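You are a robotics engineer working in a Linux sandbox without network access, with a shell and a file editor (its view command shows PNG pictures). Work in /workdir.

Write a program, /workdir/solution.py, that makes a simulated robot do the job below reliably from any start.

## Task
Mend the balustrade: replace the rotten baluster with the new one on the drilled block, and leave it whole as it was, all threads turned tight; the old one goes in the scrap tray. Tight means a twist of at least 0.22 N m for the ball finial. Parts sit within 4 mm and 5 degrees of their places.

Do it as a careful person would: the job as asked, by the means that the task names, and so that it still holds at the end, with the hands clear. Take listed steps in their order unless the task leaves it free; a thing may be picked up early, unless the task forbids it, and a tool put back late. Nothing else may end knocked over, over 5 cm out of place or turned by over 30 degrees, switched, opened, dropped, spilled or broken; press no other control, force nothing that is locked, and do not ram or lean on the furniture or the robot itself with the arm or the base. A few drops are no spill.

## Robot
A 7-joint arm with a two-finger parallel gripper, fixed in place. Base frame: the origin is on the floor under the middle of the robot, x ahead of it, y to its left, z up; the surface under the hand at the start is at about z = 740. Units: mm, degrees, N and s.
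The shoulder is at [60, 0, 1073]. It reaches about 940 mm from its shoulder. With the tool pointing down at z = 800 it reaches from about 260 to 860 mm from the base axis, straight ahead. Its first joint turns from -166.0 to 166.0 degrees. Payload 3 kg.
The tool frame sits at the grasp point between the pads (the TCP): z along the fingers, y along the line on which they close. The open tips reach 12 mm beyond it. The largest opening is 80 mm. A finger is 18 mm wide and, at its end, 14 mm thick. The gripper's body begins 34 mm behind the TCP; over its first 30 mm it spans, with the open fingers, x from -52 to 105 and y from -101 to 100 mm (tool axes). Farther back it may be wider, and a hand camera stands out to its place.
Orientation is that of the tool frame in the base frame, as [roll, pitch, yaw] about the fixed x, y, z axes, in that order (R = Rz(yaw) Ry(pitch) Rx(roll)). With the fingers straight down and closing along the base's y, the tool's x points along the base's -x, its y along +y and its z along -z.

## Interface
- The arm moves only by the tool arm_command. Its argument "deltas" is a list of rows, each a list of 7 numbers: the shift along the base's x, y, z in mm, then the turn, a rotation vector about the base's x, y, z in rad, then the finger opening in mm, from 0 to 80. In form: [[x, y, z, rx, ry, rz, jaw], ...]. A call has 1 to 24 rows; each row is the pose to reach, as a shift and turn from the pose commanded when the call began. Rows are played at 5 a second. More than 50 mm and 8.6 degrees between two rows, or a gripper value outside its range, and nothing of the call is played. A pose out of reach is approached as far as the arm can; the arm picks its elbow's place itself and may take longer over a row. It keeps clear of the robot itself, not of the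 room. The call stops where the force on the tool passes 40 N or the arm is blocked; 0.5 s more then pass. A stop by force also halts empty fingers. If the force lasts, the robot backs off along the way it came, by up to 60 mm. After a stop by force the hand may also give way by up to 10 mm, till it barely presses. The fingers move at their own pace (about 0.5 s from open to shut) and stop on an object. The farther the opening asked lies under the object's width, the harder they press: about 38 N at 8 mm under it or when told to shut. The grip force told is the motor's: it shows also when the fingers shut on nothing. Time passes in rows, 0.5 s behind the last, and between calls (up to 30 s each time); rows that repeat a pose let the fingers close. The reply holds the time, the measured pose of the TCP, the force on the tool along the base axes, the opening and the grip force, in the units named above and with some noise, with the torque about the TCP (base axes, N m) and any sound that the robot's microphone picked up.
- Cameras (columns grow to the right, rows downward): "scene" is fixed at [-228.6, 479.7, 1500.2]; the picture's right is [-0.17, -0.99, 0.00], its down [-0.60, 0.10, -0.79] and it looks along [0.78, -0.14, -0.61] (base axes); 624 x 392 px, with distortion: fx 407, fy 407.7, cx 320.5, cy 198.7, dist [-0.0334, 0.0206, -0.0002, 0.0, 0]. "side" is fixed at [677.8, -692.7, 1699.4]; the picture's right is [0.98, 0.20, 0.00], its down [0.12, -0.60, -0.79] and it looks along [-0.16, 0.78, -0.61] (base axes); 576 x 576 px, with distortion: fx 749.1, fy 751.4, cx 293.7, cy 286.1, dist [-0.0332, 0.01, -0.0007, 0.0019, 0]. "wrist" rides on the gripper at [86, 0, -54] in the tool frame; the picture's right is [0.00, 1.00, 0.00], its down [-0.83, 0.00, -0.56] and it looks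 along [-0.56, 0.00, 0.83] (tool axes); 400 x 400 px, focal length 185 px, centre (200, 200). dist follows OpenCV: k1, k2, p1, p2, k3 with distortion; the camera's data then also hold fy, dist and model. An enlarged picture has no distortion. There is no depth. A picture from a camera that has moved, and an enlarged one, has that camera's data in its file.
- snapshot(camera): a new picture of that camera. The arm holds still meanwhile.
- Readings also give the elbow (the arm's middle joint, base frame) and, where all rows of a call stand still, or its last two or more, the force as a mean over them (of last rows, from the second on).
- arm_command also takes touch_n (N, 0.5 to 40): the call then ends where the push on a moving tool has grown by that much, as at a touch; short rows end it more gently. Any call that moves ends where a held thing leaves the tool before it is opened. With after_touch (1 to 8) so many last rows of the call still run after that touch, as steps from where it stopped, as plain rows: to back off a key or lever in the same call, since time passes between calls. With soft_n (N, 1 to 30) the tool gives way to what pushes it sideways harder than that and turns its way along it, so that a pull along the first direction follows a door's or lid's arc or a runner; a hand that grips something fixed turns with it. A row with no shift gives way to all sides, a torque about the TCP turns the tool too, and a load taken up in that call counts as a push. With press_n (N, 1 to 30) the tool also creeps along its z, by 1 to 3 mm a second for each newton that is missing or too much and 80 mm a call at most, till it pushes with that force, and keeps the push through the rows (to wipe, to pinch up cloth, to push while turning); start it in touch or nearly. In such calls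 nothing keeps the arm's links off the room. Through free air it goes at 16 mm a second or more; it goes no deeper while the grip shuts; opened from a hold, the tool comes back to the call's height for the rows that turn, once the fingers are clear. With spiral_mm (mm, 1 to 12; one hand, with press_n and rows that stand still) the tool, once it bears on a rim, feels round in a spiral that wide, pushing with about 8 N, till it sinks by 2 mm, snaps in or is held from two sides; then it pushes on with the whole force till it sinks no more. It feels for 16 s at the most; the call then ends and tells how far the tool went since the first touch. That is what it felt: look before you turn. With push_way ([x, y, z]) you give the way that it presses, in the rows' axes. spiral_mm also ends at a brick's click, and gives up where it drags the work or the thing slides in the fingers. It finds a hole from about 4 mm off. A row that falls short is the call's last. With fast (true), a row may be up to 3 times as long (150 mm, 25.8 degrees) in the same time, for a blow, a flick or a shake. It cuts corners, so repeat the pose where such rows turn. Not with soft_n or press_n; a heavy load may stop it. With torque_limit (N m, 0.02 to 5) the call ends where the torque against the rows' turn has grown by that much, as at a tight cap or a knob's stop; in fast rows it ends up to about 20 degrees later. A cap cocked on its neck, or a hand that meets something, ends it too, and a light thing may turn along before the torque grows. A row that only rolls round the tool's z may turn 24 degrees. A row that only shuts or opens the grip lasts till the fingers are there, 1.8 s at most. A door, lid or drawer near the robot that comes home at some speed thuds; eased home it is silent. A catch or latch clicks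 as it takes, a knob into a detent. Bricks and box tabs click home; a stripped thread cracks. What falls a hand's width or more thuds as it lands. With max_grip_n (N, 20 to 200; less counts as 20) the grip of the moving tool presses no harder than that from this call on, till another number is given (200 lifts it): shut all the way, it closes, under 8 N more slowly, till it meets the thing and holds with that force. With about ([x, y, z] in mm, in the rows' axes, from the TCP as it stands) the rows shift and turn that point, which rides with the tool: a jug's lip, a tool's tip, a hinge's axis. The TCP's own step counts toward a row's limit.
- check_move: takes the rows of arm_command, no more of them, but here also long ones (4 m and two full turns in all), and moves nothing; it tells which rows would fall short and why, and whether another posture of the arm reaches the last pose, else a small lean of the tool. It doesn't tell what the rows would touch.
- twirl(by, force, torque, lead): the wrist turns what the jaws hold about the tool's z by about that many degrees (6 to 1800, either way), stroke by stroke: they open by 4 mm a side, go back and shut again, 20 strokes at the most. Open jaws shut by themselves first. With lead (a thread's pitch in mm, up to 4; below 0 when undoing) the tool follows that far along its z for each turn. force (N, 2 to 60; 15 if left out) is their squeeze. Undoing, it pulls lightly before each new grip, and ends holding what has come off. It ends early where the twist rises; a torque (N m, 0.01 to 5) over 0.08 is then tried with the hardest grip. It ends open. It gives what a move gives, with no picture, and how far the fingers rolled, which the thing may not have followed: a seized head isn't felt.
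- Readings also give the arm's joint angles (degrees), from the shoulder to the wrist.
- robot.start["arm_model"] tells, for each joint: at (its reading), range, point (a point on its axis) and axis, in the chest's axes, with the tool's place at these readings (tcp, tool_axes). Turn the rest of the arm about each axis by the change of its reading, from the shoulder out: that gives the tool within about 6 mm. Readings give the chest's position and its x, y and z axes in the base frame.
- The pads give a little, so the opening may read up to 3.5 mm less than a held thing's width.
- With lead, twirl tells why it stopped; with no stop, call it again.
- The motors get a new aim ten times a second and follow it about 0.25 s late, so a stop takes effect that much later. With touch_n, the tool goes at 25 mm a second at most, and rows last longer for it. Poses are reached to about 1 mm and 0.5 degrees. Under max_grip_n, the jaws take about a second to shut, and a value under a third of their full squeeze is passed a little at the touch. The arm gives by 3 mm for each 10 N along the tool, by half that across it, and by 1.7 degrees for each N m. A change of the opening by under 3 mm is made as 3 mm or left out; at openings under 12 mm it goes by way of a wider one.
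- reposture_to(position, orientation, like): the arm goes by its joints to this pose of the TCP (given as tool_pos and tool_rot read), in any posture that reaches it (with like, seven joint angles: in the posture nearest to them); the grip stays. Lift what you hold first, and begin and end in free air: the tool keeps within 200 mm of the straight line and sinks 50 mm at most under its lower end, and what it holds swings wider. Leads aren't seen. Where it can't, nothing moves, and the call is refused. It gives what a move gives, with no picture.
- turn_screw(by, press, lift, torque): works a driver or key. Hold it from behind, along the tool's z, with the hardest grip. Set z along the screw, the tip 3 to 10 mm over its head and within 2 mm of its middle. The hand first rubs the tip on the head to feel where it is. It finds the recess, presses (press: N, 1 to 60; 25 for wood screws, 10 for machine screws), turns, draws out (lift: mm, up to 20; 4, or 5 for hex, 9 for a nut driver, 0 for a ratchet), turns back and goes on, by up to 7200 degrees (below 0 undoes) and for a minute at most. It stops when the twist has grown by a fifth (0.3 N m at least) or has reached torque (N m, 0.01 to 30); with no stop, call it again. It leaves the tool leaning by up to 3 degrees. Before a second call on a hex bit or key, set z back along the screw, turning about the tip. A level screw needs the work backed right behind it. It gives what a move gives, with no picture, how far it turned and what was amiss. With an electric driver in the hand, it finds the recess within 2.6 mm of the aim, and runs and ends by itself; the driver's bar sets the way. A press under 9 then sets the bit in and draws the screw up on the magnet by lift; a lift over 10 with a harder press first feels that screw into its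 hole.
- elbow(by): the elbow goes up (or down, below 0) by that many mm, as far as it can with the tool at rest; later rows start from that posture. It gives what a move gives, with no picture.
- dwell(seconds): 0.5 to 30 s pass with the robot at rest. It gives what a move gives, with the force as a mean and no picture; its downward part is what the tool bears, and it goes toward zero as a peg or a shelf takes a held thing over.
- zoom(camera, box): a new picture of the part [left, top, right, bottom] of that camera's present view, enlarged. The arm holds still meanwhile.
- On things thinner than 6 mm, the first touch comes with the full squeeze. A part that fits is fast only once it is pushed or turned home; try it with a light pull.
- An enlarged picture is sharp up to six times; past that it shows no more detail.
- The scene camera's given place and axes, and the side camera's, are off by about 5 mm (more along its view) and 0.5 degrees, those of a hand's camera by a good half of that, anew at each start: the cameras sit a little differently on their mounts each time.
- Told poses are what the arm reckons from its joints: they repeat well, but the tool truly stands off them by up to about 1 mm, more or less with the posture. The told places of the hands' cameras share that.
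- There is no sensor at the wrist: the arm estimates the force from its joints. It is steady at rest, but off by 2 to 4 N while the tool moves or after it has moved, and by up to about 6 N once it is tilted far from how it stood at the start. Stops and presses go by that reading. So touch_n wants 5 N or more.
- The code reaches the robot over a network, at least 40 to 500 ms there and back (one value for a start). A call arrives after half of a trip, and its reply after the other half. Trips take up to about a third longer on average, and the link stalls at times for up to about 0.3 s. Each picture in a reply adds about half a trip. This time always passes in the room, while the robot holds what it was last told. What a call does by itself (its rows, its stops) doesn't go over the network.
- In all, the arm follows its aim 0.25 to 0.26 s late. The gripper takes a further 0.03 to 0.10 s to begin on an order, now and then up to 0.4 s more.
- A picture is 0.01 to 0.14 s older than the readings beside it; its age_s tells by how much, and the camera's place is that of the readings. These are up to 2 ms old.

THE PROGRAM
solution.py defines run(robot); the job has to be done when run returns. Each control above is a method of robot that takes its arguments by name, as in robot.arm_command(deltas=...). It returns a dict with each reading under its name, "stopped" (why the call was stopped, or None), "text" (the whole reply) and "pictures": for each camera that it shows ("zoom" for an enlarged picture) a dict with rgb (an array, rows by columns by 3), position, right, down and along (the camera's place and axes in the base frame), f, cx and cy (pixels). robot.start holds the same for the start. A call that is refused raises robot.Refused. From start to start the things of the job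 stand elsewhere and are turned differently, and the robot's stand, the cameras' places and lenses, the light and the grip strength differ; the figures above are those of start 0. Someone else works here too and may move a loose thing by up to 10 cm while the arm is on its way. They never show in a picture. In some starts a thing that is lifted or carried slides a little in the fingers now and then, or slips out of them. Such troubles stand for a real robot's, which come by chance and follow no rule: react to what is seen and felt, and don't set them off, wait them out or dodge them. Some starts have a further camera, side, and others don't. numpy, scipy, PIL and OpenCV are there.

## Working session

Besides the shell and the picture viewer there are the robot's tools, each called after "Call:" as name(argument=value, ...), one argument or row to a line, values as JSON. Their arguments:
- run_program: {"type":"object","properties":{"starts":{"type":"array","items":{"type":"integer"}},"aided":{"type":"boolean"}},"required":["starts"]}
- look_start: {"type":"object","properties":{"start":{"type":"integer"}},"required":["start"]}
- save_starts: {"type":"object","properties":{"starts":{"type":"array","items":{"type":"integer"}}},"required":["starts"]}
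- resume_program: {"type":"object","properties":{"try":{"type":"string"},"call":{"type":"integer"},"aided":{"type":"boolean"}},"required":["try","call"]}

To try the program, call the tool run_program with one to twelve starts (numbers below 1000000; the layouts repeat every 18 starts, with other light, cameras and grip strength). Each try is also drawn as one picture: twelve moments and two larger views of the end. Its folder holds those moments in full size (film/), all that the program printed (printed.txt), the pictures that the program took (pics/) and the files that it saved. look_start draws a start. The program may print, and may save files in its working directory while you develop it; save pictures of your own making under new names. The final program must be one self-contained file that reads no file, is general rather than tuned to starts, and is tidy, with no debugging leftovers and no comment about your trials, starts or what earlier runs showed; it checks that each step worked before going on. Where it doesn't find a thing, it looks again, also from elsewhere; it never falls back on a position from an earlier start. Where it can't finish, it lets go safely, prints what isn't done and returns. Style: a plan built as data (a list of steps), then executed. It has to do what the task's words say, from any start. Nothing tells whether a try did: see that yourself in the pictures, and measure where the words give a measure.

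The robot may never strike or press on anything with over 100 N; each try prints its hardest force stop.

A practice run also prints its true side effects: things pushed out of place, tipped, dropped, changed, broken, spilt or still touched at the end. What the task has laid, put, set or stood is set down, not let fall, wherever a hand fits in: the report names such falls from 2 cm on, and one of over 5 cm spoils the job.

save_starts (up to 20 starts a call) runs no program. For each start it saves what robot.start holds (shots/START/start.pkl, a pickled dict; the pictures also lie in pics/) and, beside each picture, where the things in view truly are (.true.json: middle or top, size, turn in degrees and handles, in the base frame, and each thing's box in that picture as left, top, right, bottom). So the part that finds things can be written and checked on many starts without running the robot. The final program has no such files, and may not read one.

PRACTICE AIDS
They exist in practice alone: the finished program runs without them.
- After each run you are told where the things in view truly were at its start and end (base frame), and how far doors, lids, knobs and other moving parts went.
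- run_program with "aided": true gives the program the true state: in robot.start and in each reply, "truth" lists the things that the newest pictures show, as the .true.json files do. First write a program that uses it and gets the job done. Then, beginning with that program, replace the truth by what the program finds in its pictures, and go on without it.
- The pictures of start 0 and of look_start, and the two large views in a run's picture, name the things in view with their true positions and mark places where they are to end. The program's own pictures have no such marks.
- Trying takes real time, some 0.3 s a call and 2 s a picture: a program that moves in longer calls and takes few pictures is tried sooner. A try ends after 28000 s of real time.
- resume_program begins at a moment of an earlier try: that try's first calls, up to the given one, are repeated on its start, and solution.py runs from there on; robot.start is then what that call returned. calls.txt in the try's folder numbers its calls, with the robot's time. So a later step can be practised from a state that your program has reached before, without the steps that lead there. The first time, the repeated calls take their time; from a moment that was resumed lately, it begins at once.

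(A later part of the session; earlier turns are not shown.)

```bash
cd /workdir && cat src/70_skills.py src/90_plan.py; cat dev/debug.py dev/mk.sh
```

```text
# ---------------------------------------------------------------- handling the parts

LEANS = (0, 10, 17, 22, 27)


class Handling(Workplace):
    """Taking parts up, setting them down and putting them in their seats."""

    def lean_for(self, *points):
        """The least lean of the tool at which the arm reaches these points."""
        return min(LEANS, key=lambda lean: lean + sum(Pose(p, azimuth(p), lean).strain() for p in points))

    def facing(self, yaw):
        """A small merit for a yaw at which the camera sees the balusters side by side."""
        return 6 * abs(heading(yaw) @ self.sill.axes[:, 1])

    def grips(self, part, lean):
        point = part.grip_point()
        if part.kind.round:
            return [Pose(point, azimuth(point) + twist, lean) for twist in range(-100, 191, 10)]
        return [Pose.of(point, part.axes @ yawed(flip) @ TOOL_DOWN) for flip in (0, 180)]

    def reach_for(self, part, grips, bonus=lambda pose: 0.0):
        """Bring the open fingers round a part, in the best of the poses that grips() gives for it."""
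        arm = self.arm

        def nearest(yaw):
            return min(grips(), key=lambda pose: abs(pose.yaw - yaw))

        for _ in range(5):
            points = self.obstacles([part])
            grip = max(grips(), key=lambda pose: self.worth(pose, points, part.kind.opening) + bonus(pose))
            arm.jaw = part.kind.opening
            lookout = grip.backed(65) if part.kind.round else grip.shifted(150 * UP + 50 * grip.axes[:, 0])
            self.travel(lookout.within_reach())
            if self.locate(part):
                continue
            grip = nearest(grip.yaw)
            self.travel(grip.backed(42))
            if not arm.feel(grip, 8) and self.confirm([self.eyes.close_up([part])], [part], (2, 2, 0.5, *LEVEL, 1)):
                arm.move(nearest(grip.yaw))
                return
            arm.move(grip.backed(42))
        raise Trouble(f"the fingers did not get round the {part.name}")

    def shut_on(self, part, **options):
        self.arm.set_jaw(part.kind.width - 9.5, **options)
        if abs(self.arm.opening - part.kind.width) > 3.5:
            raise Trouble(f"the fingers did not get hold of the {part.name}")

    def lift(self, part):
        """Draw the gripped part up and out of its seat."""
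        tool = self.arm.tool
        across = tool.axes[:, 1]
        part.origin = part.origin - (part.grip_point() - tool.position) @ across * across
        self.arm.take_hold(part)
        rise = 14 + (part.kind.depth if part.base else 0)
        part.last_base, part.base = part.base, None
        if self.arm.feel(self.arm.aim.shifted(rise * UP), 14):
            raise Trouble(f"the {part.name} does not come away")

    def take(self, part, lean=0, bonus=lambda pose: 0.0):
        self.reach_for(part, lambda: self.grips(part, lean), bonus)
        self.shut_on(part, max_grip_n=200)
        self.lift(part)

    def check_hold(self, view=None):
        """Look how the held part lies in the fingers now."""
        part, axes = self.arm.held, self.arm.tool.axes
        views = [view or self.eyes.close_up([part])]
        for spread in ((3, 1, 3, 0.5, 3, 0.5), (12, 1, 12, 1, 12, 1), (25, 1, 20, 2, 25, 2)):
            if self.confirm(views, [part], spread, axes):
                return self.arm.take_hold(part)
        raise Trouble(f"the {part.name} does not lie in the fingers as it should")

    def release(self, part):
        self.arm.let_go(part.kind.opening)
        self.arm.move(self.arm.aim.backed(45), step=12)

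    def best_spot(self, part, lean, reserved):
        """The best free place on the bench for a part, as a stand-in for it and the tool's pose."""
        bench, hull = self.bench, part.kind.hull
        room = np.minimum(bench.room, bench.distance_to(self.besides([part]) + reserved))
        places = bench.grid[::2, ::2][room[::2, ::2] > 30]
        places = places[np.abs(np.linalg.norm((places - SHOULDER)[:, :2], axis=1) - 560) < 190]
        sides = np.degrees(np.arctan2(*(places - SHOULDER)[:, 1::-1].T))
        spine = np.linspace(-1, 1, 23)[:, None, None] * (hull.high[0] - hull.high[1] / 2) * (not part.kind.round)
        options = []
        for twist in range(-40, 41, 20) if lean else range(-90, 181, 10):
            ways = np.array([heading(side + twist) for side in sides]).reshape(-1, 3)
            margins = room[bench.cells(places + spine * ways)].min(0) - hull.high[1]
            merits = np.minimum(margins, 50) - 0.02 * np.linalg.norm(places - self.sill.origin, axis=1)
            options += [(merit, place, side + twist) for merit, margin, place, side in zip(merits, margins, places, sides)
                        if margin > 12]
        luck = np.random.default_rng(0).uniform(0, 12, len(options))
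        options = [options[k] for k in np.argsort([-option[0] for option in options] - luck)[:300]]
        if not options:
            raise Trouble(f"there is no room on the bench for the {part.name}")
        points, best = self.obstacles([part]), (-math.inf,)
        for merit, place, yaw in options:
            pose = Pose(place + (part.kind.foot + part.kind.grip) * UP, yaw, lean)
            if merit + 40 - pose.strain() > best[0]:
                best = max(best, (merit + self.worth(pose, points, part.kind.opening), place, pose), key=lambda b: b[0])
        return part.at(best[1] + part.kind.foot * UP, yawed(best[2].yaw)), best[2]

    def parking(self, part):
        """A place for the held part that leaves room for the rails still to come off."""
        reserved = []
        for rail in self.things:
            if rail.base is self.sill and not rail.kind.round:
                reserved.append(self.best_spot(rail, 0, reserved)[0])
        return self.best_spot(part, round(self.arm.aim.lean) if part.kind.round else 0, reserved)

    def set_down(self, part):
        """Stand the held part on a free place on the bench."""
        arm = self.arm
        for _ in range(3):
            spot, pose = self.parking(part)
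            self.travel(arm.pose_for(spot.origin + 55 * UP, pose.yaw))
            self.check_hold()
            arm.move(arm.pose_for(spot.origin + 50 * UP, pose.yaw))
            for force in (6, 10):
                arm.feel(arm.pose_for(spot.origin - 2.5 * UP, pose.yaw), force)
                if part.origin[2] < spot.origin[2] + 2.5:
                    part.put(part.origin * [1, 1, 0] + spot.origin[2] * UP, yawed(part.yaw()))
                    return self.release(part)
            self.bench.room[self.bench.distance_to([spot]) < 20] = 0
            arm.move(arm.aim.shifted(50 * UP))
        raise Trouble(f"the {part.name} could not be set down")

    def sight_guides(self, part, lookout):
        """From lookout(), find exactly where the studs or the socket for the held part are."""
        for _ in range(4):
            self.travel(lookout().within_reach())
            if self.locate(self.sill):
                continue
            guides = Body("guides", part.guides(), *self.sill.pose())
            spread = (1.5, 1.5, 0.2, 0, 0, 0 if part.kind.round else 0.5)
            if fit([self.eyes.close_up([guides])], [guides], self.things, spread) > GOOD_FIT - 0.15:
                move_together(self.group(self.sill), self.sill.origin, guides.origin - self.sill.origin,
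                              guides.axes @ self.sill.axes.T)
            return
        raise Trouble("the balustrade does not stay in its place")

    def hover(self, origin, yaw):
        """Bring the held part exactly to origin."""
        self.travel(self.arm.pose_for(origin, yaw))
        self.check_hold()
        pose = self.arm.pose_for(origin, yaw)
        self.arm.move(pose, angle_step=4)
        error = (pose.position - self.arm.tool.position) * [1, 1, 0]
        if np.linalg.norm(error) > 0.4:
            self.arm.move(pose.shifted(error))

    def seat_yaw(self, part):
        """The tool's yaw for putting the held baluster or rail in its place."""
        arm, home = self.arm, self.sill.world(part.home)
        if part.kind.round:
            points = self.obstacles([])
            return max(azimuth(home) + np.arange(-100, 191, 10), key=lambda yaw: self.facing(yaw)
                       + self.worth(arm.pose_for(home, yaw), points, part.kind.opening))
        yaw = arm.tool.yaw + self.sill.yaw() - part.yaw()
        yaws = [wrap(yaw + flip, azimuth(home) + 45) for flip in (0, 180)]
        return yaws[0] if arm.pose_for(home, yaws[0]).strain() <= arm.pose_for(home, yaws[1]).strain() + 20 else yaws[1]

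    def seat(self, part):
        """Lower the held baluster or rail into its place on the sill, and let go of it."""
        arm, depth = self.arm, part.kind.depth

        def lookout():
            pose = arm.pose_for(self.sill.world(part.home) + (depth + 25) * UP, self.seat_yaw(part))
            if part.kind.round:
                return pose
            crosswise = pose.yaw + (90 if pose.yaw < azimuth(pose.position) + 45 else -90)
            return Pose(pose.position + 70 * UP + 40 * heading(crosswise), crosswise)

        for offset in (0, 0, 3, -3):
            self.sight_guides(part, lookout)
            home = self.sill.world(part.home + [offset, 0, 0])
            self.hover(home + (depth + 7) * UP, self.seat_yaw(part))
            start = arm.aim
            for height in (depth - 7, 0):
                below = start.shifted((height - depth - 7 - 2 * (height == 0)) * UP)
                for force in (7, 12):
                    if not arm.feel(below, force) or part.origin[2] < home[2] + height + 1:
                        break
                self.check_hold()
                ends = part.world([(-135, 0, 0), (135, 0, 0)] if not part.kind.round else [(0, 0, 0)])
                if ends[:, 2].max() > home[2] + height + 2.5:
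                    break
            else:
                part.set_on(self.sill, part.home)
                return self.release(part)
            if arm.feel(start, 16):
                raise Trouble(f"the {part.name} is stuck")
        raise Trouble(f"the {part.name} did not go into its place")

    def laying_arc(self, part, way, slope):
        """Poses that set the held baluster's foot down at one end of the tray and lower its head to the other."""
        along = way * self.tray.axes[:, 1]
        foot = self.tray.world((0, 0, TRAY_FLOOR + 2)) + 76 * along
        tip = (part.world(-TIP_Z * UP) - self.arm.tool.position) @ self.arm.tool.axes
        length, lean = math.hypot(tip[0], tip[2]), slope - math.degrees(math.atan2(-tip[0], tip[2]))
        yaw = wrap(bearing(along * np.sign(slope)), azimuth(self.tray.origin) + 45)
        rises = np.linspace(math.radians(90 - abs(slope)), math.asin(13 / length), 12)
        return [Pose(foot + length * (math.sin(rise) * UP - math.cos(rise) * along), yaw, lean * share)
                for rise, share in zip(rises, np.linspace(1, 0, 12))]

    def lay_in_tray(self, part):
        """Lay the held baluster down in the tray; in a light grip it swivels as its foot touches."""
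        arm = self.arm
        self.look_from_above(self.tray.origin, 440)
        self.locate(self.tray)
        self.check_hold()
        for _ in range(4):
            points = self.obstacles([self.tray])
            choice = max([(way, slope) for way in (1, -1) for slope in (-40, 40, -30, 30)],
                         key=lambda c: min(self.worth(pose, points) for pose in self.laying_arc(part, *c)[::-3]))
            self.travel(self.laying_arc(part, *choice)[0].shifted(45 * UP))
            if not self.locate(self.tray):
                break
        self.check_hold()
        arc = self.laying_arc(part, *choice)
        arm.feel(arc[0].shifted(6 * UP), 10)
        arm.set_jaw(arm.jaw, max_grip_n=20)
        arm.play(arc, touch_n=14)
        if arm.tool.position[2] > arc[-1].position[2] + 12:
            raise Trouble(f"the {part.name} did not go down into the tray")
        along = choice[0] * self.tray.axes[:, 1]
        part.put(self.tray.world((0, 0, TRAY_FLOOR + 13)), swing(UP, -along))
        self.release(part)


# ---------------------------------------------------------------- the threads

FREE_AFTER = 360 * THREAD_DEPTH / THREAD_PITCH      # degrees of turn from tight to free
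TIGHT = 0.45                                        # N m as the arm reads it, with a margin for its errors


class Threading(Handling):
    """Turning the finials off and on, stroke by stroke, about the upright through the ball."""

    def stroke_range(self, finial):
        """The tool's lean, and the least and greatest yaw of a stroke, at the finial's stud."""
        ball = self.sill.world(finial.home)
        points, side, choices = self.obstacles(self.group(self.sill)), azimuth(ball), []
        for lean in LEANS:
            yaws = side + (np.arange(-80, 81, 5) if lean else np.arange(-100, 191, 5))
            poses = [Pose(ball + 10 * UP, yaw, lean) for yaw in yaws]
            runs, _ = ndimage.label([pose.stretch() <= MAX_STRETCH and self.clearance(pose, points, load=False) > 0
                                     for pose in poses])
            if runs.any():
                run = yaws[runs == 1 + np.argmax(np.bincount(runs)[1:])]
                choices.append((min(np.ptp(run), 120 if lean else 300) - lean, lean, run[0], run[-1]))
        if not choices or max(choices)[3] - max(choices)[2] < 30:
            raise Trouble(f"the {finial.name} is out of reach")
        return max(choices)[1:]

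    def stroke(self, ball, yaw, step=22.0, **options):
        """Turn the tool to this yaw about the upright through ball."""
        goal = Pose(ball, yaw, self.arm.aim.lean)
        return self.arm.play(self.arm.aim.line_to(goal, 5.0, min(step, 8.4 if abs(goal.lean) > 0.5 else 22)), **options)

    def comes_away(self):
        """Pull lightly on the gripped finial: does it follow?"""
        arm = self.arm
        start, height = arm.aim, arm.tool.position[2]
        arm.move(start.shifted(2.2 * UP))
        if arm.tool.position[2] > height + 1.0:
            return True
        arm.move(start)
        return False

    def unscrew(self, finial):
        """Turn a finial off its stud and lift it."""
        arm = self.arm
        lean, low, high = self.stroke_range(finial)
        self.reach_for(finial, lambda: [Pose(finial.origin, low, lean)])
        self.shut_on(finial, max_grip_n=200)
        ball, turned = finial.origin, 0.0
        rise = max(0.0, self.sill.world(finial.home)[2] + THREAD_DEPTH - ball[2])
        while turned < 2 * FREE_AFTER:
            turned += high - low
            finial.origin = ball + min(rise, THREAD_PITCH * turned / 360) * UP
            if self.stroke(finial.origin, high):
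                raise Trouble(f"the {finial.name} does not turn")
            if THREAD_PITCH * turned / 360 > rise - 1.5 and self.comes_away():
                return self.lift(finial)
            arm.set_jaw(finial.kind.opening)
            self.stroke(finial.origin, low)
            self.shut_on(finial)
        raise Trouble(f"the {finial.name} does not come off")

    def start_thread(self, finial, low, high):
        """Set the held finial on its stud and give it a first stroke. Returns how far it was turned."""
        arm = self.arm
        for _ in range(4):
            self.sight_guides(finial, lambda: arm.pose_for(self.sill.world(finial.home) + 35 * UP, high))
            top = self.sill.world(finial.home) + THREAD_DEPTH * UP
            self.hover(top + 8 * UP, high)
            arm.feel(arm.aim.shifted(-9.5 * UP), 8)
            if finial.origin[2] < top[2] + 3:
                ball = top - 1.5 * UP
                count = math.ceil((high - low) / 8)
                arm.play([arm.pose_for(ball - THREAD_PITCH * (high - yaw) / 360 * UP, yaw)
                          for yaw in np.linspace(high, low, count + 1)])
                arm.move(arm.aim.shifted(1.5 * UP))
                if not self.comes_away():
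                    finial.base = self.sill
                    finial.put(top - THREAD_PITCH * (high - low) / 360 * UP, self.sill.axes)
                    arm.let_go(finial.kind.opening)
                    return high - low
            arm.move(arm.aim.shifted(20 * UP))
        raise Trouble(f"the {finial.name} does not take the thread")

    def tighten(self, finial, lean, low, high):
        """Turn a finial that sits on its thread home: fast at first, then slowly till the twist is there."""
        arm = self.arm
        self.reach_for(finial, lambda: [Pose(finial.origin, high, lean)])
        seat = finial.origin * [1, 1, 0] + self.sill.world(finial.home)[2] * UP
        left = 360 * (finial.origin[2] - seat[2]) / THREAD_PITCH
        while left > -1500:
            slack = arm.twist
            self.shut_on(finial, max_grip_n=200)
            while arm.aim.yaw > low + 4:
                fast, start = left > 450, arm.aim.yaw
                yaw = max(low, start - (left - 440 if fast else 115))
                ball = seat + THREAD_PITCH * max(left - (start - yaw), 0) / 360 * UP
                self.stroke(ball, yaw, 22 if fast else 5, torque_limit=0.25)
                while 0.2 < arm.twist - slack < TIGHT and arm.aim.yaw > low - 6:
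                    self.stroke(arm.aim.position, arm.aim.yaw - 3)
                left -= max(start - arm.aim.yaw, 5)
                if arm.twist - slack >= TIGHT:
                    finial.set_on(self.sill, finial.home)
                    return self.release(finial)
            finial.origin = ball
            arm.set_jaw(finial.kind.opening)
            self.stroke(ball, high)
        raise Trouble(f"the {finial.name} does not get tight")


# ---------------------------------------------------------------- the job

class Job(Threading):
    """The steps of the plan. Each can be taken up again from whatever state a trouble has left."""

    def take_off_finial(self, name):
        finial = self.parts[name]
        if finial.base is self.sill:
            self.unscrew(finial)
            self.set_down(finial)

    def take_off_rail(self, name):
        rail = self.parts[name]
        if rail.base is self.sill:
            self.take(rail)
            self.set_down(rail)

    def find_rotten(self):
        """The rotten baluster is the one that has lost the colour of wood."""
        views, facing = [], wrap(self.sill.yaw() + 90 - azimuth(self.sill.origin), 0, 180)
        for twist in (facing, facing / 2 + 20, facing / 2 - 20):
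            self.look_from_above(self.sill.origin + 60 * UP + 60 * heading(azimuth(self.sill.origin) + twist), 320, twist)
            self.locate(self.sill)
            views.append(self.eyes.close_up(self.balusters))
            shares = [tint_share(views, baluster, self.things, "wood") for baluster in self.balusters]
            if sorted(shares)[1] > min(shares) + 0.3:
                rotten = self.parts["rotten baluster"] = self.balusters[int(np.argmin(shares))]
                rotten.name, rotten.tint = "rotten baluster", "grey"
                self.parts["new baluster"].home = rotten.home
                return
        raise Trouble("no baluster looks rotten")

    def scrap(self, name):
        part = self.parts[name]
        self.take(part, self.lean_for(part.grip_point() + 30 * UP), lambda pose: self.facing(pose.yaw))
        self.lay_in_tray(part)
        self.look_from_above(self.tray.origin, 300)
        if not self.confirm([self.eyes.close_up([self.tray])], [part], (20, 20, 2, 0, 0, 15)):
            raise Trouble(f"the {name} is not to be seen in the tray")
        part.base = self.tray

    def put_in(self, name):
        part = self.parts[name]
        home = self.sill.world(part.home)
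        if part.kind.round:
            self.take(part, self.lean_for(part.grip_point(), home + 90 * UP))
        else:
            def fits_at_home(pose):
                return -Pose.of(home, yawed(self.sill.yaw() - part.yaw()) @ pose.axes).strain()
            self.take(part, bonus=fits_at_home)
        self.seat(part)

    def screw_on(self, name):
        finial = self.parts[name]
        lean, low, high = self.stroke_range(finial)
        if finial.base is not self.sill:
            self.take(finial, lean)
            self.start_thread(finial, low, high)
        self.tighten(finial, lean, low, high)

    def inspect(self):
        """Look whether each part sits in its place."""
        views, frame = [], self.group(self.sill)
        for twist in (-50, 50):
            self.look_from_above(self.sill.origin + 130 * UP, 350, twist)
            self.locate(self.sill)
            views.append(self.eyes.snapshot("wrist"))
        for part in frame[1:]:
            fit(views, [part], self.things, (2, 2, 3, *LEVEL, 0.5))
            if np.linalg.norm(part.origin - self.sill.world(part.home)) > 3.5:
                raise Trouble(f"the {part.name} does not sit in its place")

    def recover(self):
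        """After a trouble: set down what is in the hand, and stand clear."""
        if self.arm.held:
            self.set_down(self.arm.held)
        self.arm.set_jaw(min(80, self.arm.opening + 18))
        self.arm.move(self.arm.aim.backed(45))

    def stand_clear(self):
        self.look_from_above(around_robot(azimuth(self.arm.aim.position), 550), 450)


PLAN = [
    ("find the balustrade", Job.find_balustrade),
    ("look the bench over", Job.survey),
    ("unscrew the first finial", Job.take_off_finial, "first finial"),
    ("unscrew the second finial", Job.take_off_finial, "second finial"),
    ("lift the handrail off", Job.take_off_rail, "handrail"),
    ("lift the drilled rail off", Job.take_off_rail, "drilled rail"),
    ("find the rotten baluster", Job.find_rotten),
    ("lay the rotten baluster in the tray", Job.scrap, "rotten baluster"),
    ("put the new baluster in", Job.put_in, "new baluster"),
    ("put the drilled rail back", Job.put_in, "drilled rail"),
    ("put the handrail back", Job.put_in, "handrail"),
    ("screw the second finial tight", Job.screw_on, "second finial"),
    ("screw the first finial tight", Job.screw_on, "first finial"),
    ("check the balustrade", Job.inspect),
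    ("stand clear", Job.stand_clear),
]
ATTEMPTS = 1


def run(robot):
    job = Job(robot)
    for number, (title, step, *arguments) in enumerate(PLAN):
        for _ in range(ATTEMPTS):
            try:
                step(job, *arguments)
                break
            except (Trouble, robot.Refused) as trouble:
                print(f"{title}: {trouble}")
        else:
            print("Not done: " + "; ".join(entry[0] for entry in PLAN[number:]))
            return
    print("The balustrade is mended.")


# ======== development logging (not part of the solution)
import pickle, inspect, traceback, os
np.set_printoptions(precision=1, suppress=True, linewidth=200)
_S = dict(clock=0, n=0, calls=0, rec=[], truth=None, log=None, job=None, k=0)
def _log(*a):
    print('%5.1f #%d' % (_S['clock'], _S['calls']), *a, file=_S['log'], flush=True)
class _Robot:
    def __init__(s, r): s.r, s.start, s.Refused = r, r.start, r.Refused
    def __getattr__(s, name):
        def call(**kw):
            r = getattr(s.r, name)(**kw); _S['calls'] += 1
            _S['clock'] = r.get('clock', _S['clock']); _S['truth'] = r.get('truth', _S['truth'])
            if name == 'arm_command':
                who = [f.function for f in inspect.stack()[3:7]]
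                ex = [l for l in r['text'].split('\n') if l.startswith(('sound', 'heard')) or 'leant' in l]
                _log('  ', '<'.join(who[:3]), len(kw['deltas']), {k: v for k, v in kw.items() if k != 'deltas'} or '', vec(*r['tool_pos']), 'F', vec(*r['ft_force']), 'Tz', r['torque'][2], 'w', r['gripper_width'], (r['stopped'] or '')[:90], r.get('sound', ''), *ex)
            return r
        return call
_view = Eyes.view
def _v(self, name, pic):
    v = _view(self, name, pic); t = self.arm.tool; v.n = _S['n']; _S['n'] += 1
    _S['rec'].append(dict(pic=pic, p=t.position, R=t.axes, w=self.arm.opening, camera=name, truth=_S['truth'])); return v
Eyes.view = _v
_fit = fit
_fits = []
def fit(views, bodies, others, spread, *a, **k):
    before = bodies[0].pose(); who = [f.function for f in inspect.stack()[1:4]]
    cam = views[0].camera
    entry = dict(views=[v.n for v in views], bodies=[(b.name, *b.pose()) for b in bodies], others=[(b.name, *b.pose()) for b in others if b not in bodies], spread=spread, axes=a, cam=(cam.shift, cam.rotation, cam.bench_colour), who=who, guides=[float(s.origin[0]) if hasattr(s,'origin') else float(s.centre[0]) for s in bodies[0].solids] if bodies[0].name == 'guides' else None)
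    r = _fit(views, bodies, others, spread, *a, **k); b = bodies[0]
    entry.update(after=[b.pose() for b in bodies], share=r); _fits.append(entry)
    tr = ''
    if _S['truth']:
        ts = [t for t in _S['truth'] if t.get('centre') and (b.name.split()[-1] in t['name'])]
        if ts:
            t = min(ts, key=lambda t: np.linalg.norm(vec(*t['centre']) - b.origin)); tr = 'true %s %s %s' % (t['centre'], t['yaw'], t.get('tilt'))
    _log('fit%d' % (len(_fits) - 1), '<'.join(who[:2]), 'v%d' % views[-1].n, b.name, len(bodies), '%.2f' % r, b.origin, 'yaw %.1f tilt %.1f' % (b.yaw(), b.tilt()), 'd', b.origin - before[0], tr)
    return r
def _wrap(title, step):
    def f(job, *a):
        _S['job'] = job; _log('==', title); return step(job, *a)
    return f
PLAN = [(t, _wrap(t, s), *a) for t, s, *a in PLAN]
_run = run
_print = print
def print(*a, **k):
    if 'file' not in k: _print('%5.1f #%d !!' % (_S['clock'], _S['calls']), *a, file=_S['log'], flush=True)
    _print(*a, **k)
def run(robot):
    _S['log'] = open('log.txt', 'w')
    try: _run(_Robot(robot))
    except Exception: print(traceback.format_exc()[-900:])
    finally: pickle.dump(_S['rec'], open('rec.pkl', 'wb')); pickle.dump(_fits, open('fits.pkl', 'wb')); _S['log'].close()
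cd /workdir; if [ "$1" = final ]; then cat src/[1-9]*.py > solution.py; else cat src/[1-9]*.py dev/debug.py > solution.py; fi; python3 -c "import solution"; rm -rf __pycache__
```

```bash
cd /workdir && ls runs runs/014_start0 runs/014_start0/film && grep -v search runs/014_start0/log.txt | cut -c1-230 | tail -60
```

```text
runs:
002_start1
003_start17
004_start17
005_start17
006_start7
007_start7
008_start7
009_start7
010_start7
011_start7
012_start7
013_start0
013_start13
014_start0

runs/014_start0:
calls.txt
film
film.png
fits.pkl
log.txt
pics
printed.txt
rec.pkl
solution.py

runs/014_start0/film:
00_0s.png
01_26s.png
02_53s.png
03_76s.png
04_96s.png
05_115s.png
06_147s.png
07_178s.png
08_224s.png
09_280s.png
10_335s.png
11_415s.png
306.9 #131    set_down<take_off_finial<f 6 {'touch_n': 6} [761.1 -71.5 769.3] F [-0.3  0.1  1.3] Tz 0.01 w 32.8 stopped in row 6: the force on the tool changed by as much as was asked; the commanded pos 
308.4 #132    let_go<release<set_down 1  [761.1 -71.4 769.3] F [-0.2  0.5  0.6] Tz 0.01 w 51.9  
310.1 #133    move<release<set_down 4  [759.9 -69.8 814.2] F [1.  0.9 0.2] Tz -0.21 w 51.9  
310.1 #133 == lift the handrail off
315.0 #134    travel<reach_for<take 19  [ 641.2  363.2 1083.9] F [ 0.7  2.2 -0.7] Tz -0.14 w 73.9  
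315.0 #135 fit35 confirm<locate v17 sill 7 0.91 [675.1 325.8 739.2] yaw 132.8 tilt 0.0 d [-0.6 -0.4 -0.1] true [675.0, 327.0, 846.0] -47.0 0
315.0 #135 fit36 confirm<locate v17 handrail 1 0.92 [675.1 325.7 930.3] yaw 132.9 tilt 0.1 d [ 0.  -0.1  0.2] true [674.0, 326.0, 931.0] -47.0 0
317.9 #136    travel<reach_for<take 6  [675.3 325.8 975.7] F [0.6 0.8 0.2] Tz -0.14 w 73.9  
320.6 #137    reach_for<take<take_off_rail 5 {'touch_n': 8} [675.  326.1 934.1] F [ 1.2  1.7 -0.2] Tz 0.05 w 73.9  
320.6 #138 fit37 confirm<reach_for v18 handrail 1 0.80 [675.  325.6 930.4] yaw 132.9 tilt 0.0 d [-0.1 -0.1  0.1] true [674.0, 326.0, 931.0] -47.0 0
322.6 #139    move<reach_for<take 1  [675.1 326.  934.3] F [ 1.1  1.8 -0.1] Tz 0.05 w 73.9  
323.9 #140    shut_on<take<take_off_rail 1 {'max_grip_n': 200} [675.1 325.9 934.3] F [ 0.9  1.6 -0.1] Tz 0.04 w 49.9  
326.6 #141    lift<take<take_off_rail 5 {'touch_n': 14} [674.9 325.7 979. ] F [ 1.   0.7 -2.5] Tz -0.23 w 49.9  
332.6 #142    travel<set_down<take_off_rail 24  [219.7 630.4 905.7] F [ 1.5  0.8 -1.6] Tz -0.12 w 49.9  
334.6 #143    travel<set_down<take_off_rail 5  [219.8 630.2 809.4] F [ 0.   0.9 -2.6] Tz -0.23 w 49.9  
334.6 #144 fit38 confirm<check_hold v19 handrail 1 0.80 [221.  629.6 805.2] yaw -124.1 tilt 0.2 d [ 1.1 -0.7 -0.3] true [220.0, 629.0, 806.0] 56.0 0
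336.5 #145    move<set_down<take_off_rail 1  [218.9 630.6 805. ] F [ 0.7  1.1 -2.5] Tz -0.09 w 49.9  
340.0 #146    set_down<take_off_rail<f 6 {'touch_n': 6} [219.  630.3 754.5] F [ 1.   0.8 -2.1] Tz -0.1 w 49.9 stopped in row 6: the force on the tool changed by as much as was asked; the commanded pos 
341.3 #147    let_go<release<set_down 1  [219.1 630.5 754.7] F [1.  0.9 0.4] Tz -0.02 w 73.9  
343.1 #148    move<release<set_down 4  [218.4 630.4 799.7] F [ 0.3  0.1 -0.9] Tz -0.09 w 73.9  
343.1 #148 == lift the drilled rail off
348.9 #149    travel<reach_for<take 24  [ 708.9  288.7 1070.1] F [1.1 1.4 0.6] Tz -0.18 w 62.1  
348.9 #150 fit39 confirm<locate v20 sill 6 0.91 [675.1 326.2 739.2] yaw 132.8 tilt 0.0 d [-0.1  0.4  0.1] true [675.0, 327.0, 846.0] -47.0 0
348.9 #150 fit40 confirm<locate v20 drilled rail 1 0.94 [674.9 326.  912.1] yaw 132.8 tilt 0.1 d [-0.2 -0.2 -0.1] true [675.0, 327.0, 913.0] -47.0 0
351.8 #151    travel<reach_for<take 6  [674.4 326.4 962.4] F [ 1.8  0.2 -0.3] Tz -0.11 w 62.1  
354.5 #152    reach_for<take<take_off_rail 5 {'touch_n': 8} [674.8 326.6 919.9] F [ 0.5  0.9 -0.3] Tz 0.13 w 62.1  
354.5 #153 fit41 confirm<reach_for v21 drilled rail 1 0.91 [674.7 325.6 912.5] yaw 132.8 tilt 0.2 d [-0.1 -0.4  0.3] true [675.0, 327.0, 913.0] -47.0 0
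356.4 #154    move<reach_for<take 1  [674.8 326.5 920.1] F [ 0.6  0.9 -0.2] Tz 0.13 w 62.1  
357.7 #155    shut_on<take<take_off_rail 1 {'max_grip_n': 200} [674.9 326.5 920.1] F [0.8 0.8 0. ] Tz -0.02 w 37.4  
361.0 #156    lift<take<take_off_rail 6 {'touch_n': 14} [674.8 325.7 979.7] F [ 0.7  1.3 -1.5] Tz -0.13 w 37.4  
366.0 #157    travel<set_down<take_off_rail 19  [539.1 191.8 809.4] F [ 0.1  1.5 -0.6] Tz -0.15 w 37.4  
366.0 #158 fit42 confirm<check_hold v22 drilled rail 1 0.96 [539.2 190.8 802. ] yaw 121.7 tilt 0.3 d [-0.2 -0.5  0.2] true [539.0, 192.0, 802.0] -58.0 0
367.9 #159    move<set_down<take_off_rail 1  [540.2 191.  804.2] F [ 0.6  0.9 -0.2] Tz -0.09 w 37.4  
371.1 #160    set_down<take_off_rail<f 6 {'touch_n': 6} [540.  191.4 754. ] F [ 1.1  0.2 -0.9] Tz -0.26 w 37.7 stopped in row 6: the force on the tool passed its limit at 40 N (the readings are from af 
372.7 #161    let_go<release<set_down 1  [539.8 191.4 754.2] F [ 0.5  0.6 -1. ] Tz -0.11 w 61.5  
374.4 #162    move<release<set_down 4  [539.2 190.4 799.2] F [0.9 1.3 0.3] Tz -0.19 w 61.5  
374.4 #162 == find the rotten baluster
378.8 #163    travel<look_from_above<find_rotten 17  [ 672.1  321.1 1060.4] F [ 0.5 -0.2 -0.2] Tz -0.04 w 61.5  
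378.8 #164 fit43 confirm<locate v23 sill 5 0.86 [675.4 326.3 739.5] yaw 132.9 tilt 0.0 d [0.4 0.1 0.3] true [675.0, 327.0, 846.0] -47.0 0
378.8 #165 == lay the rotten baluster in the tray
382.5 #166    travel<reach_for<take 6  [657.7 345.4 960.3] F [0.5 1.  0.6] Tz -0.15 w 41.5  
382.5 #167 fit44 confirm<locate v25 sill 5 0.93 [675.4 326.2 739.1] yaw 132.8 tilt 0.0 d [-0.  -0.  -0.4] true [675.0, 327.0, 846.0] -47.0 0
382.5 #167 fit45 confirm<locate v25 rotten baluster 1 0.85 [657. 346. 840.] yaw 132.8 tilt 0.1 d [-0.1 -0.1 -0.1] true [657.0, 347.0, 841.0] -47.0 0
384.6 #168    travel<reach_for<take 2  [656.9 346.7 936.2] F [ 1.1  1.2 -0.7] Tz -0.04 w 41.5  
387.3 #169    reach_for<take<scrap 5 {'touch_n': 8} [657.2 345.7 893.9] F [0.7 2.2 0.5] Tz -0.07 w 41.5  
387.3 #170 fit46 confirm<reach_for v26 rotten baluster 1 0.95 [657.2 346.2 839.6] yaw 132.8 tilt 0.1 d [ 0.3  0.3 -0.4] true [657.0, 347.0, 841.0] -47.0 0
389.2 #171    move<reach_for<take 1  [657.1 345.7 894.1] F [0.7 2.1 0.4] Tz -0.07 w 41.5  
390.5 #172    shut_on<take<scrap 1 {'max_grip_n': 200} [657.1 345.6 894.1] F [0.8 1.8 0.4] Tz -0.01 w 23.8  
392.6 #173    lift<take<scrap 3 {'touch_n': 14} [657.4 345.9 920.4] F [ 0.5  0.9 -0.4] Tz -0.27 w 23.8  
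397.3 #174    travel<look_from_above<lay_in_tray 18  [ 274.3  434.2 1180.2] F [0.5 0.1 0.4] Tz -0.11 w 23.8  
397.3 #175 fit47 confirm<locate v27 tray 1 0.84 [322.3 536.6 738.3] yaw 135.3 tilt 0.0 d [-0.7  3.2 -1.7] true [324.0, 536.0, 755.0] -45.0 0
397.3 #176 fit48 confirm<check_hold v28 rotten baluster 1 0.91 [ 271.   426.7 1126.4] yaw -173.7 tilt 7.5 d [-0.  -0.8  0.2] true [271.0, 427.0, 1127.0] 6.0 8
402.8 #177    travel<lay_in_tray<scrap 15  [315.2 528.9 903.6] F [1.3 0.7 0.3] Tz -0.02 w 23.5  
402.8 #178 fit49 confirm<locate v29 tray 1 0.91 [324.7 538.  738.3] yaw 135.1 tilt 0.0 d [2.4 1.4 0. ] true [324.0, 536.0, 755.0] -45.0 0
402.8 #179 fit50 confirm<check_hold v30 rotten baluster 1 0.94 [295.4 507.6 853.1] yaw 164.6 tilt 29.2 d [-0.6 -1.2 -3.7] true [295.0, 508.0, 854.0] -15.0 29
406.6 #180    lay_in_tray<scrap<f 4 {'touch_n': 10} [319.1 531.8 868. ] F [0.9 1.9 0.2] Tz -0.07 w 23.5  
408.3 #181    lay_in_tray<scrap<f 1 {'max_grip_n': 20} [319.1 531.6 868.6] F [1.4 2.  0.2] Tz -0.09 w 23.8  
414.4 #182    scrap<f<run 12 {'touch_n': 14} [365.2 579.  780.5] F [1.2 3.  9.2] Tz -0.22 w 15.4 stopped in row 12: the force on the tool changed by as much as was asked; the commanded po 
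414.4 #182 !! lay the rotten baluster in the tray: the rotten baluster slipped out
414.4 #182 !! Not done: lay the rotten baluster in the tray; put the new baluster in; put the drilled rail back; put the handrail back; screw the second finial tight; screw the first finial tight; check the balustrade; stand clear
```

```bash
cd /workdir && grep -v search runs/014_start0/log.txt | cut -c1-200 | sed -n 18,85p; cat runs/014_start0/printed.txt | tail; cat dev/vf.py
```

```text
 53.3 #21    reach_for<unscrew<take_off_finial 5 {'touch_n': 8} [766.9 226.4 971.2] F [ 0.6  1.1 -0.6] Tz 0.08 w 51.9  
 53.3 #22 fit29 confirm<reach_for v12 first finial 1 0.93 [766.2 227.9 971.9] yaw 132.3 tilt 0.3 d [-0.2  1.5  0.6] true [766.0, 227.0, 965.0] -48.0 0
 55.2 #23    move<reach_for<unscrew 1  [766.2 227.9 971.7] F [ 0.3  1.3 -0.2] Tz 0.01 w 51.9  
 56.6 #24    shut_on<unscrew<take_off_finial 1 {'max_grip_n': 200} [765.9 227.6 971.8] F [-1.8  0.1 -0.2] Tz -0.21 w 32.2  
 60.4 #25    unscrew<take_off_finial<f 14  [766.8 227.6 972.9] F [ 0.1 -1.5  0.1] Tz -0.21 w 32.2  
 61.7 #26    unscrew<take_off_finial<f 1  [766.7 228.  972.9] F [-0.1  0.3 -0.1] Tz -0.22 w 52.2  
 65.5 #27    unscrew<take_off_finial<f 14  [766.7 228.9 972.7] F [ 0.5  0.8 -1.6] Tz 0.03 w 52.2  
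 66.9 #28    shut_on<unscrew<take_off_finial 1  [766.1 227.8 973. ] F [-1.6 -0.4 -1.5] Tz -0.08 w 32.5  
 70.6 #29    unscrew<take_off_finial<f 14  [767.2 227.4 973.8] F [ 3.1 -2.3  1.6] Tz -0.3 w 32.5  
 71.9 #30    unscrew<take_off_finial<f 1  [765.9 227.7 974.3] F [0.4 0.3 1.2] Tz -0.15 w 51.6  
 75.8 #31    unscrew<take_off_finial<f 14  [766.7 228.  974.3] F [0.6 1.6 0.1] Tz -0.09 w 51.6  
 77.2 #32    shut_on<unscrew<take_off_finial 1  [766.6 227.6 974. ] F [-0.7  1.2  0.2] Tz -0.02 w 31.9  
 81.0 #33    unscrew<take_off_finial<f 14  [766.9 227.2 975. ] F [ 4.8 -0.5  0. ] Tz -0.04 w 31.9  
 82.3 #34    unscrew<take_off_finial<f 1  [766.6 228.6 975.1] F [ 2.4  1.3 -0.4] Tz -0.11 w 51.9  
 86.0 #35    unscrew<take_off_finial<f 14  [766.5 227.8 975.3] F [-0.1  1.7  0.7] Tz -0.11 w 51.9  
 87.4 #36    shut_on<unscrew<take_off_finial 1  [766.3 227.7 975.3] F [-1.9  0.2  0.3] Tz -0.06 w 32.5  
 91.1 #37    unscrew<take_off_finial<f 14  [767.1 227.6 976.4] F [ 4.1 -0.1  0.5] Tz -0.2 w 32.5  
 92.5 #38    unscrew<take_off_finial<f 1  [766.7 228.5 975.6] F [0.7 0.4 0.2] Tz -0.3 w 52.5  
 96.3 #39    unscrew<take_off_finial<f 14  [767.  228.2 976. ] F [-0.5  0.8 -0.5] Tz -0.28 w 52.5  
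 97.6 #40    shut_on<unscrew<take_off_finial 1  [766.7 227.7 975.8] F [-0.9  0.9 -0.8] Tz -0.12 w 32.8  
101.3 #41    unscrew<take_off_finial<f 14  [766.9 227.8 977. ] F [ 4.5  0.3 -0.3] Tz -0.05 w 32.8  
102.5 #42    move<comes_away<unscrew 1  [766.5 227.5 977. ] F [ 3.7 -0.4 -3.4] Tz -0.16 w 32.8  
103.7 #43    move<comes_away<unscrew 1  [766.6 227.6 977. ] F [ 0.3 -2.1 -0.3] Tz -0.12 w 32.8  
105.1 #44    unscrew<take_off_finial<f 1  [766.5 228.3 977.2] F [ 1.4  0.9 -0.3] Tz -0.03 w 51.6  
108.8 #45    unscrew<take_off_finial<f 14  [766.5 227.6 976.8] F [-0.3  0.6  0.3] Tz -0.12 w 51.6  
110.2 #46    shut_on<unscrew<take_off_finial 1  [766.4 227.5 976.8] F [-1.6  0.   0.5] Tz -0.04 w 32.2  
113.9 #47    unscrew<take_off_finial<f 14  [766.7 227.1 978.2] F [ 0.5 -0.6  0. ] Tz -0.12 w 32.2  
115.1 #48    move<comes_away<unscrew 1  [766.7 227.1 978.3] F [ 0.4 -0.6 -4.2] Tz -0.08 w 32.2  
116.3 #49    move<comes_away<unscrew 1  [766.7 227.1 978.3] F [-0.5 -0.9  0.1] Tz -0.12 w 32.2  
117.6 #50    unscrew<take_off_finial<f 1  [766.7 227.2 978.4] F [ 0.2 -0.7  0.1] Tz -0.11 w 52.2  
121.4 #51    unscrew<take_off_finial<f 14  [766.7 227.8 978.1] F [0.6 0.7 0.4] Tz -0.17 w 52.2  
122.8 #52    shut_on<unscrew<take_off_finial 1  [766.4 227.5 977.9] F [-0.9  0.1  0.3] Tz -0.08 w 32.5  
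126.6 #53    unscrew<take_off_finial<f 14  [767.  227.8 979. ] F [4.  0.  1.1] Tz -0.16 w 32.5  
127.7 #54    move<comes_away<unscrew 1  [766.8 227.6 979. ] F [ 3.8 -0.1 -2.2] Tz -0.2 w 32.5  
128.9 #55    move<comes_away<unscrew 1  [766.8 227.6 979. ] F [ 0.9 -0.2  1.7] Tz -0.15 w 32.5  
130.2 #56    unscrew<take_off_finial<f 1  [766.5 227.8 978.2] F [ 1.   0.3 -0.5] Tz -0.03 w 52.5  
134.0 #57    unscrew<take_off_finial<f 14  [766.5 227.3 978.5] F [0.5 1.  0.1] Tz -0.1 w 52.5  
135.3 #58    shut_on<unscrew<take_off_finial 1  [766.4 228.  978.4] F [-0.1  1.2  0.5] Tz -0.09 w 32.8  
139.0 #59    unscrew<take_off_finial<f 14  [766.6 228.1 979. ] F [0.7 0.1 1.6] Tz -0.07 w 32.8  
140.2 #60    move<comes_away<unscrew 1  [766.8 228.1 979.8] F [ 0.4  0.1 -0.9] Tz 0.05 w 32.8  
141.3 #61    move<comes_away<unscrew 1  [766.6 227.9 978.8] F [0.4 0.4 1. ] Tz -0.1 w 32.8  
142.7 #62    unscrew<take_off_finial<f 1  [766.6 227.8 977.8] F [ 0.5  0.2 -0.6] Tz -0.05 w 51.6  
146.5 #63    unscrew<take_off_finial<f 14  [766.1 227.6 978.3] F [ 0.8  0.9 -0.2] Tz -0.18 w 51.6  
147.9 #64    shut_on<unscrew<take_off_finial 1  [766.4 227.6 978.6] F [ 1.1  1.1 -0.1] Tz -0.16 w 31.9  
151.6 #65    unscrew<take_off_finial<f 14  [766.6 227.7 978.7] F [-0.4 -0.3  1.8] Tz -0.15 w 31.9  
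152.8 #66    move<comes_away<unscrew 1  [766.4 227.8 980.7] F [-0.5 -0.2  0. ] Tz -0.25 w 31.9  
154.3 #67    lift<unscrew<take_off_finial 2 {'touch_n': 14} [766.3 228.1 996.1] F [-0.1 -0.2  0. ] Tz -0.26 w 31.9  
162.0 #68    travel<set_down<take_off_finial 24  [400.3 390.6 845.9] F [-0.1  0.6 -0.6] Tz -0.14 w 31.9  
163.1 #69    travel<set_down<take_off_finial 1  [400.8 389.6 825.7] F [ 0.6  1.3 -0.2] Tz -0.07 w 31.9  
163.1 #70 fit30 confirm<check_hold v13 first finial 1 0.96 [402.9 387.2 827.3] yaw 63.6 tilt 1.8 d [ 2.2 -2.5  4.2] true [401.0, 390.0, 820.0] -23.0 0
165.0 #71    move<set_down<take_off_finial 1  [397.9 392.8 817.9] F [ 0.9  0.4 -0.6] Tz -0.08 w 31.9  
168.3 #72    set_down<take_off_finial<f 6 {'touch_n': 6} [398.  392.7 769.1] F [-0.1 -1.4  3.2] Tz -0.02 w 31.9 stopped in row 6: the force on the tool changed by as much as was asked; the commanded p
169.7 #73    let_go<release<set_down 1  [398.  392.8 769.2] F [ 0.8 -0.1 -0.1] Tz 0.0 w 51.9  
171.4 #74    move<release<set_down 4  [399.5 391.8 813.9] F [ 1.6 -0.4 -0.5] Tz -0.17 w 51.9  
171.4 #74 == unscrew the second finial
177.6 #75    travel<reach_for<unscrew 24  [ 533.2  416.5 1038.3] F [1.  1.6 1.4] Tz -0.15 w 51.9  
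180.1 #76    travel<reach_for<unscrew 8  [ 585.2  426.  1035.6] F [ 0.2  0.3 -0.3] Tz -0.08 w 51.9  
180.1 #77 fit31 confirm<locate v14 sill 8 0.89 [675.7 326.2 739.2] yaw 132.8 tilt 0.0 d [ 0.2  0.  -0.6] true [675.0, 327.0, 846.0] -47.0 0
180.1 #77 fit32 confirm<locate v14 second finial 1 0.84 [583.8 425.1 970.7] yaw 132.8 tilt 0.1 d [-0.2 -0.1  0.6] true [584.0, 426.0, 965.0] -47.0 0
182.3 #78    travel<reach_for<unscrew 2  [ 583.8  424.8 1013.2] F [1.1 0.4 0.8] Tz -0.05 w 51.9  
184.9 #79    reach_for<unscrew<take_off_finial 5 {'touch_n': 8} [584.1 425.  970.7] F [2.3 1.3 1.2] Tz -0.08 w 51.9  
184.9 #80 fit33 confirm<reach_for v15 second finial 1 0.90 [583.5 426.9 971.7] yaw 132.8 tilt 0.3 d [-0.4  1.8  1. ] true [584.0, 426.0, 965.0] -47.0 0
186.9 #81    move<reach_for<unscrew 1  [583.7 427.  972.1] F [1.8 0.9 0.7] Tz -0.08 w 51.9  
188.3 #82    shut_on<unscrew<take_off_finial 1 {'max_grip_n': 200} [583.7 426.8 971.9] F [1.4 0.6 0.7] Tz -0.1 w 31.9  
192.1 #83    unscrew<take_off_finial<f 14  [583.9 426.5 973.2] F [ 0.  -1.  -0.8] Tz -0.14 w 31.9  
193.4 #84    unscrew<take_off_finial<f 1  [583.9 426.5 973.2] F [ 0.3  0.1 -0.7] Tz -0.16 w 51.9  
197.2 #85    unscrew<take_off_finial<f 14  [583.6 426.5 972.9] F [ 0.3  0.8 -1. ] Tz 0.0 w 51.9  
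198.6 #86    shut_on<unscrew<take_off_finial 1  [583.4 426.3 972.7] F [-1.2 -0.4 -0.7] Tz -0.19 w 32.5  
lay the rotten baluster in the tray: the rotten baluster slipped out
Not done: lay the rotten baluster in the tray; put the new baluster in; put the drilled rail back; put the handrail back; screw the second finial tight; screw the first finial tight; check the balustrade; stand clear
"""vf.py run size cols fitnumbers/vN... : overlays of fits"""
exec(open('/workdir/dev/util.py').read())
run=sys.argv[1]; run=run if '/' in run else glob.glob(f'/workdir/runs/{run}*')[0]
rec=pickle.load(open(run+'/rec.pkl','rb')); fits=pickle.load(open(run+'/fits.pkl','rb'))
def mk(n,o,a,g=None):
    K=dict(sill=SILL,tray=TRAY,block=BLOCK,baluster=BALUSTER,rail=DRILLED_RAIL,handrail=HANDRAIL,finial=FINIAL)
    if n=='guides': return Body(n,[{**STUDS,**SOCKETS}[x] for x in g],o,a)
    p=Part(n,K[n.split()[-1]]); p.put(o,a); return p
def getfit(k,after=True):
    f=fits[k]; c=Camera(); c.shift,c.rotation,c.bench_colour=f['cam']
    vs=[mkview(rec[n],c) for n in f['views']]
    B=[mk(b[0],*(p if after else b[1:]),f['guides']) for b,p in zip(f['bodies'],f['after'])]; O=[mk(*b) for b in f['others']]
    return vs,B,O,f
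if sys.argv[0].endswith('vf.py'):
    sz=int(sys.argv[2]); ims=[]
    for a in sys.argv[4:]:
        if a[0]=='v': im=cv2.resize(rec[int(a[1:])]['pic']['rgb'][...,::-1],(sz,sz),interpolation=cv2.INTER_CUBIC)
        else:
            vs,B,O,f=getfit(int(a)); im=draw(vs[-1],B,O,k=sz/400); a+=' %s %.2f'%(B[0].name,f['share'])
        cv2.putText(im,a,(3,14),0,.5,(0,255,255),1); ims.append(im)
    sheet(ims,int(sys.argv[3]))
```

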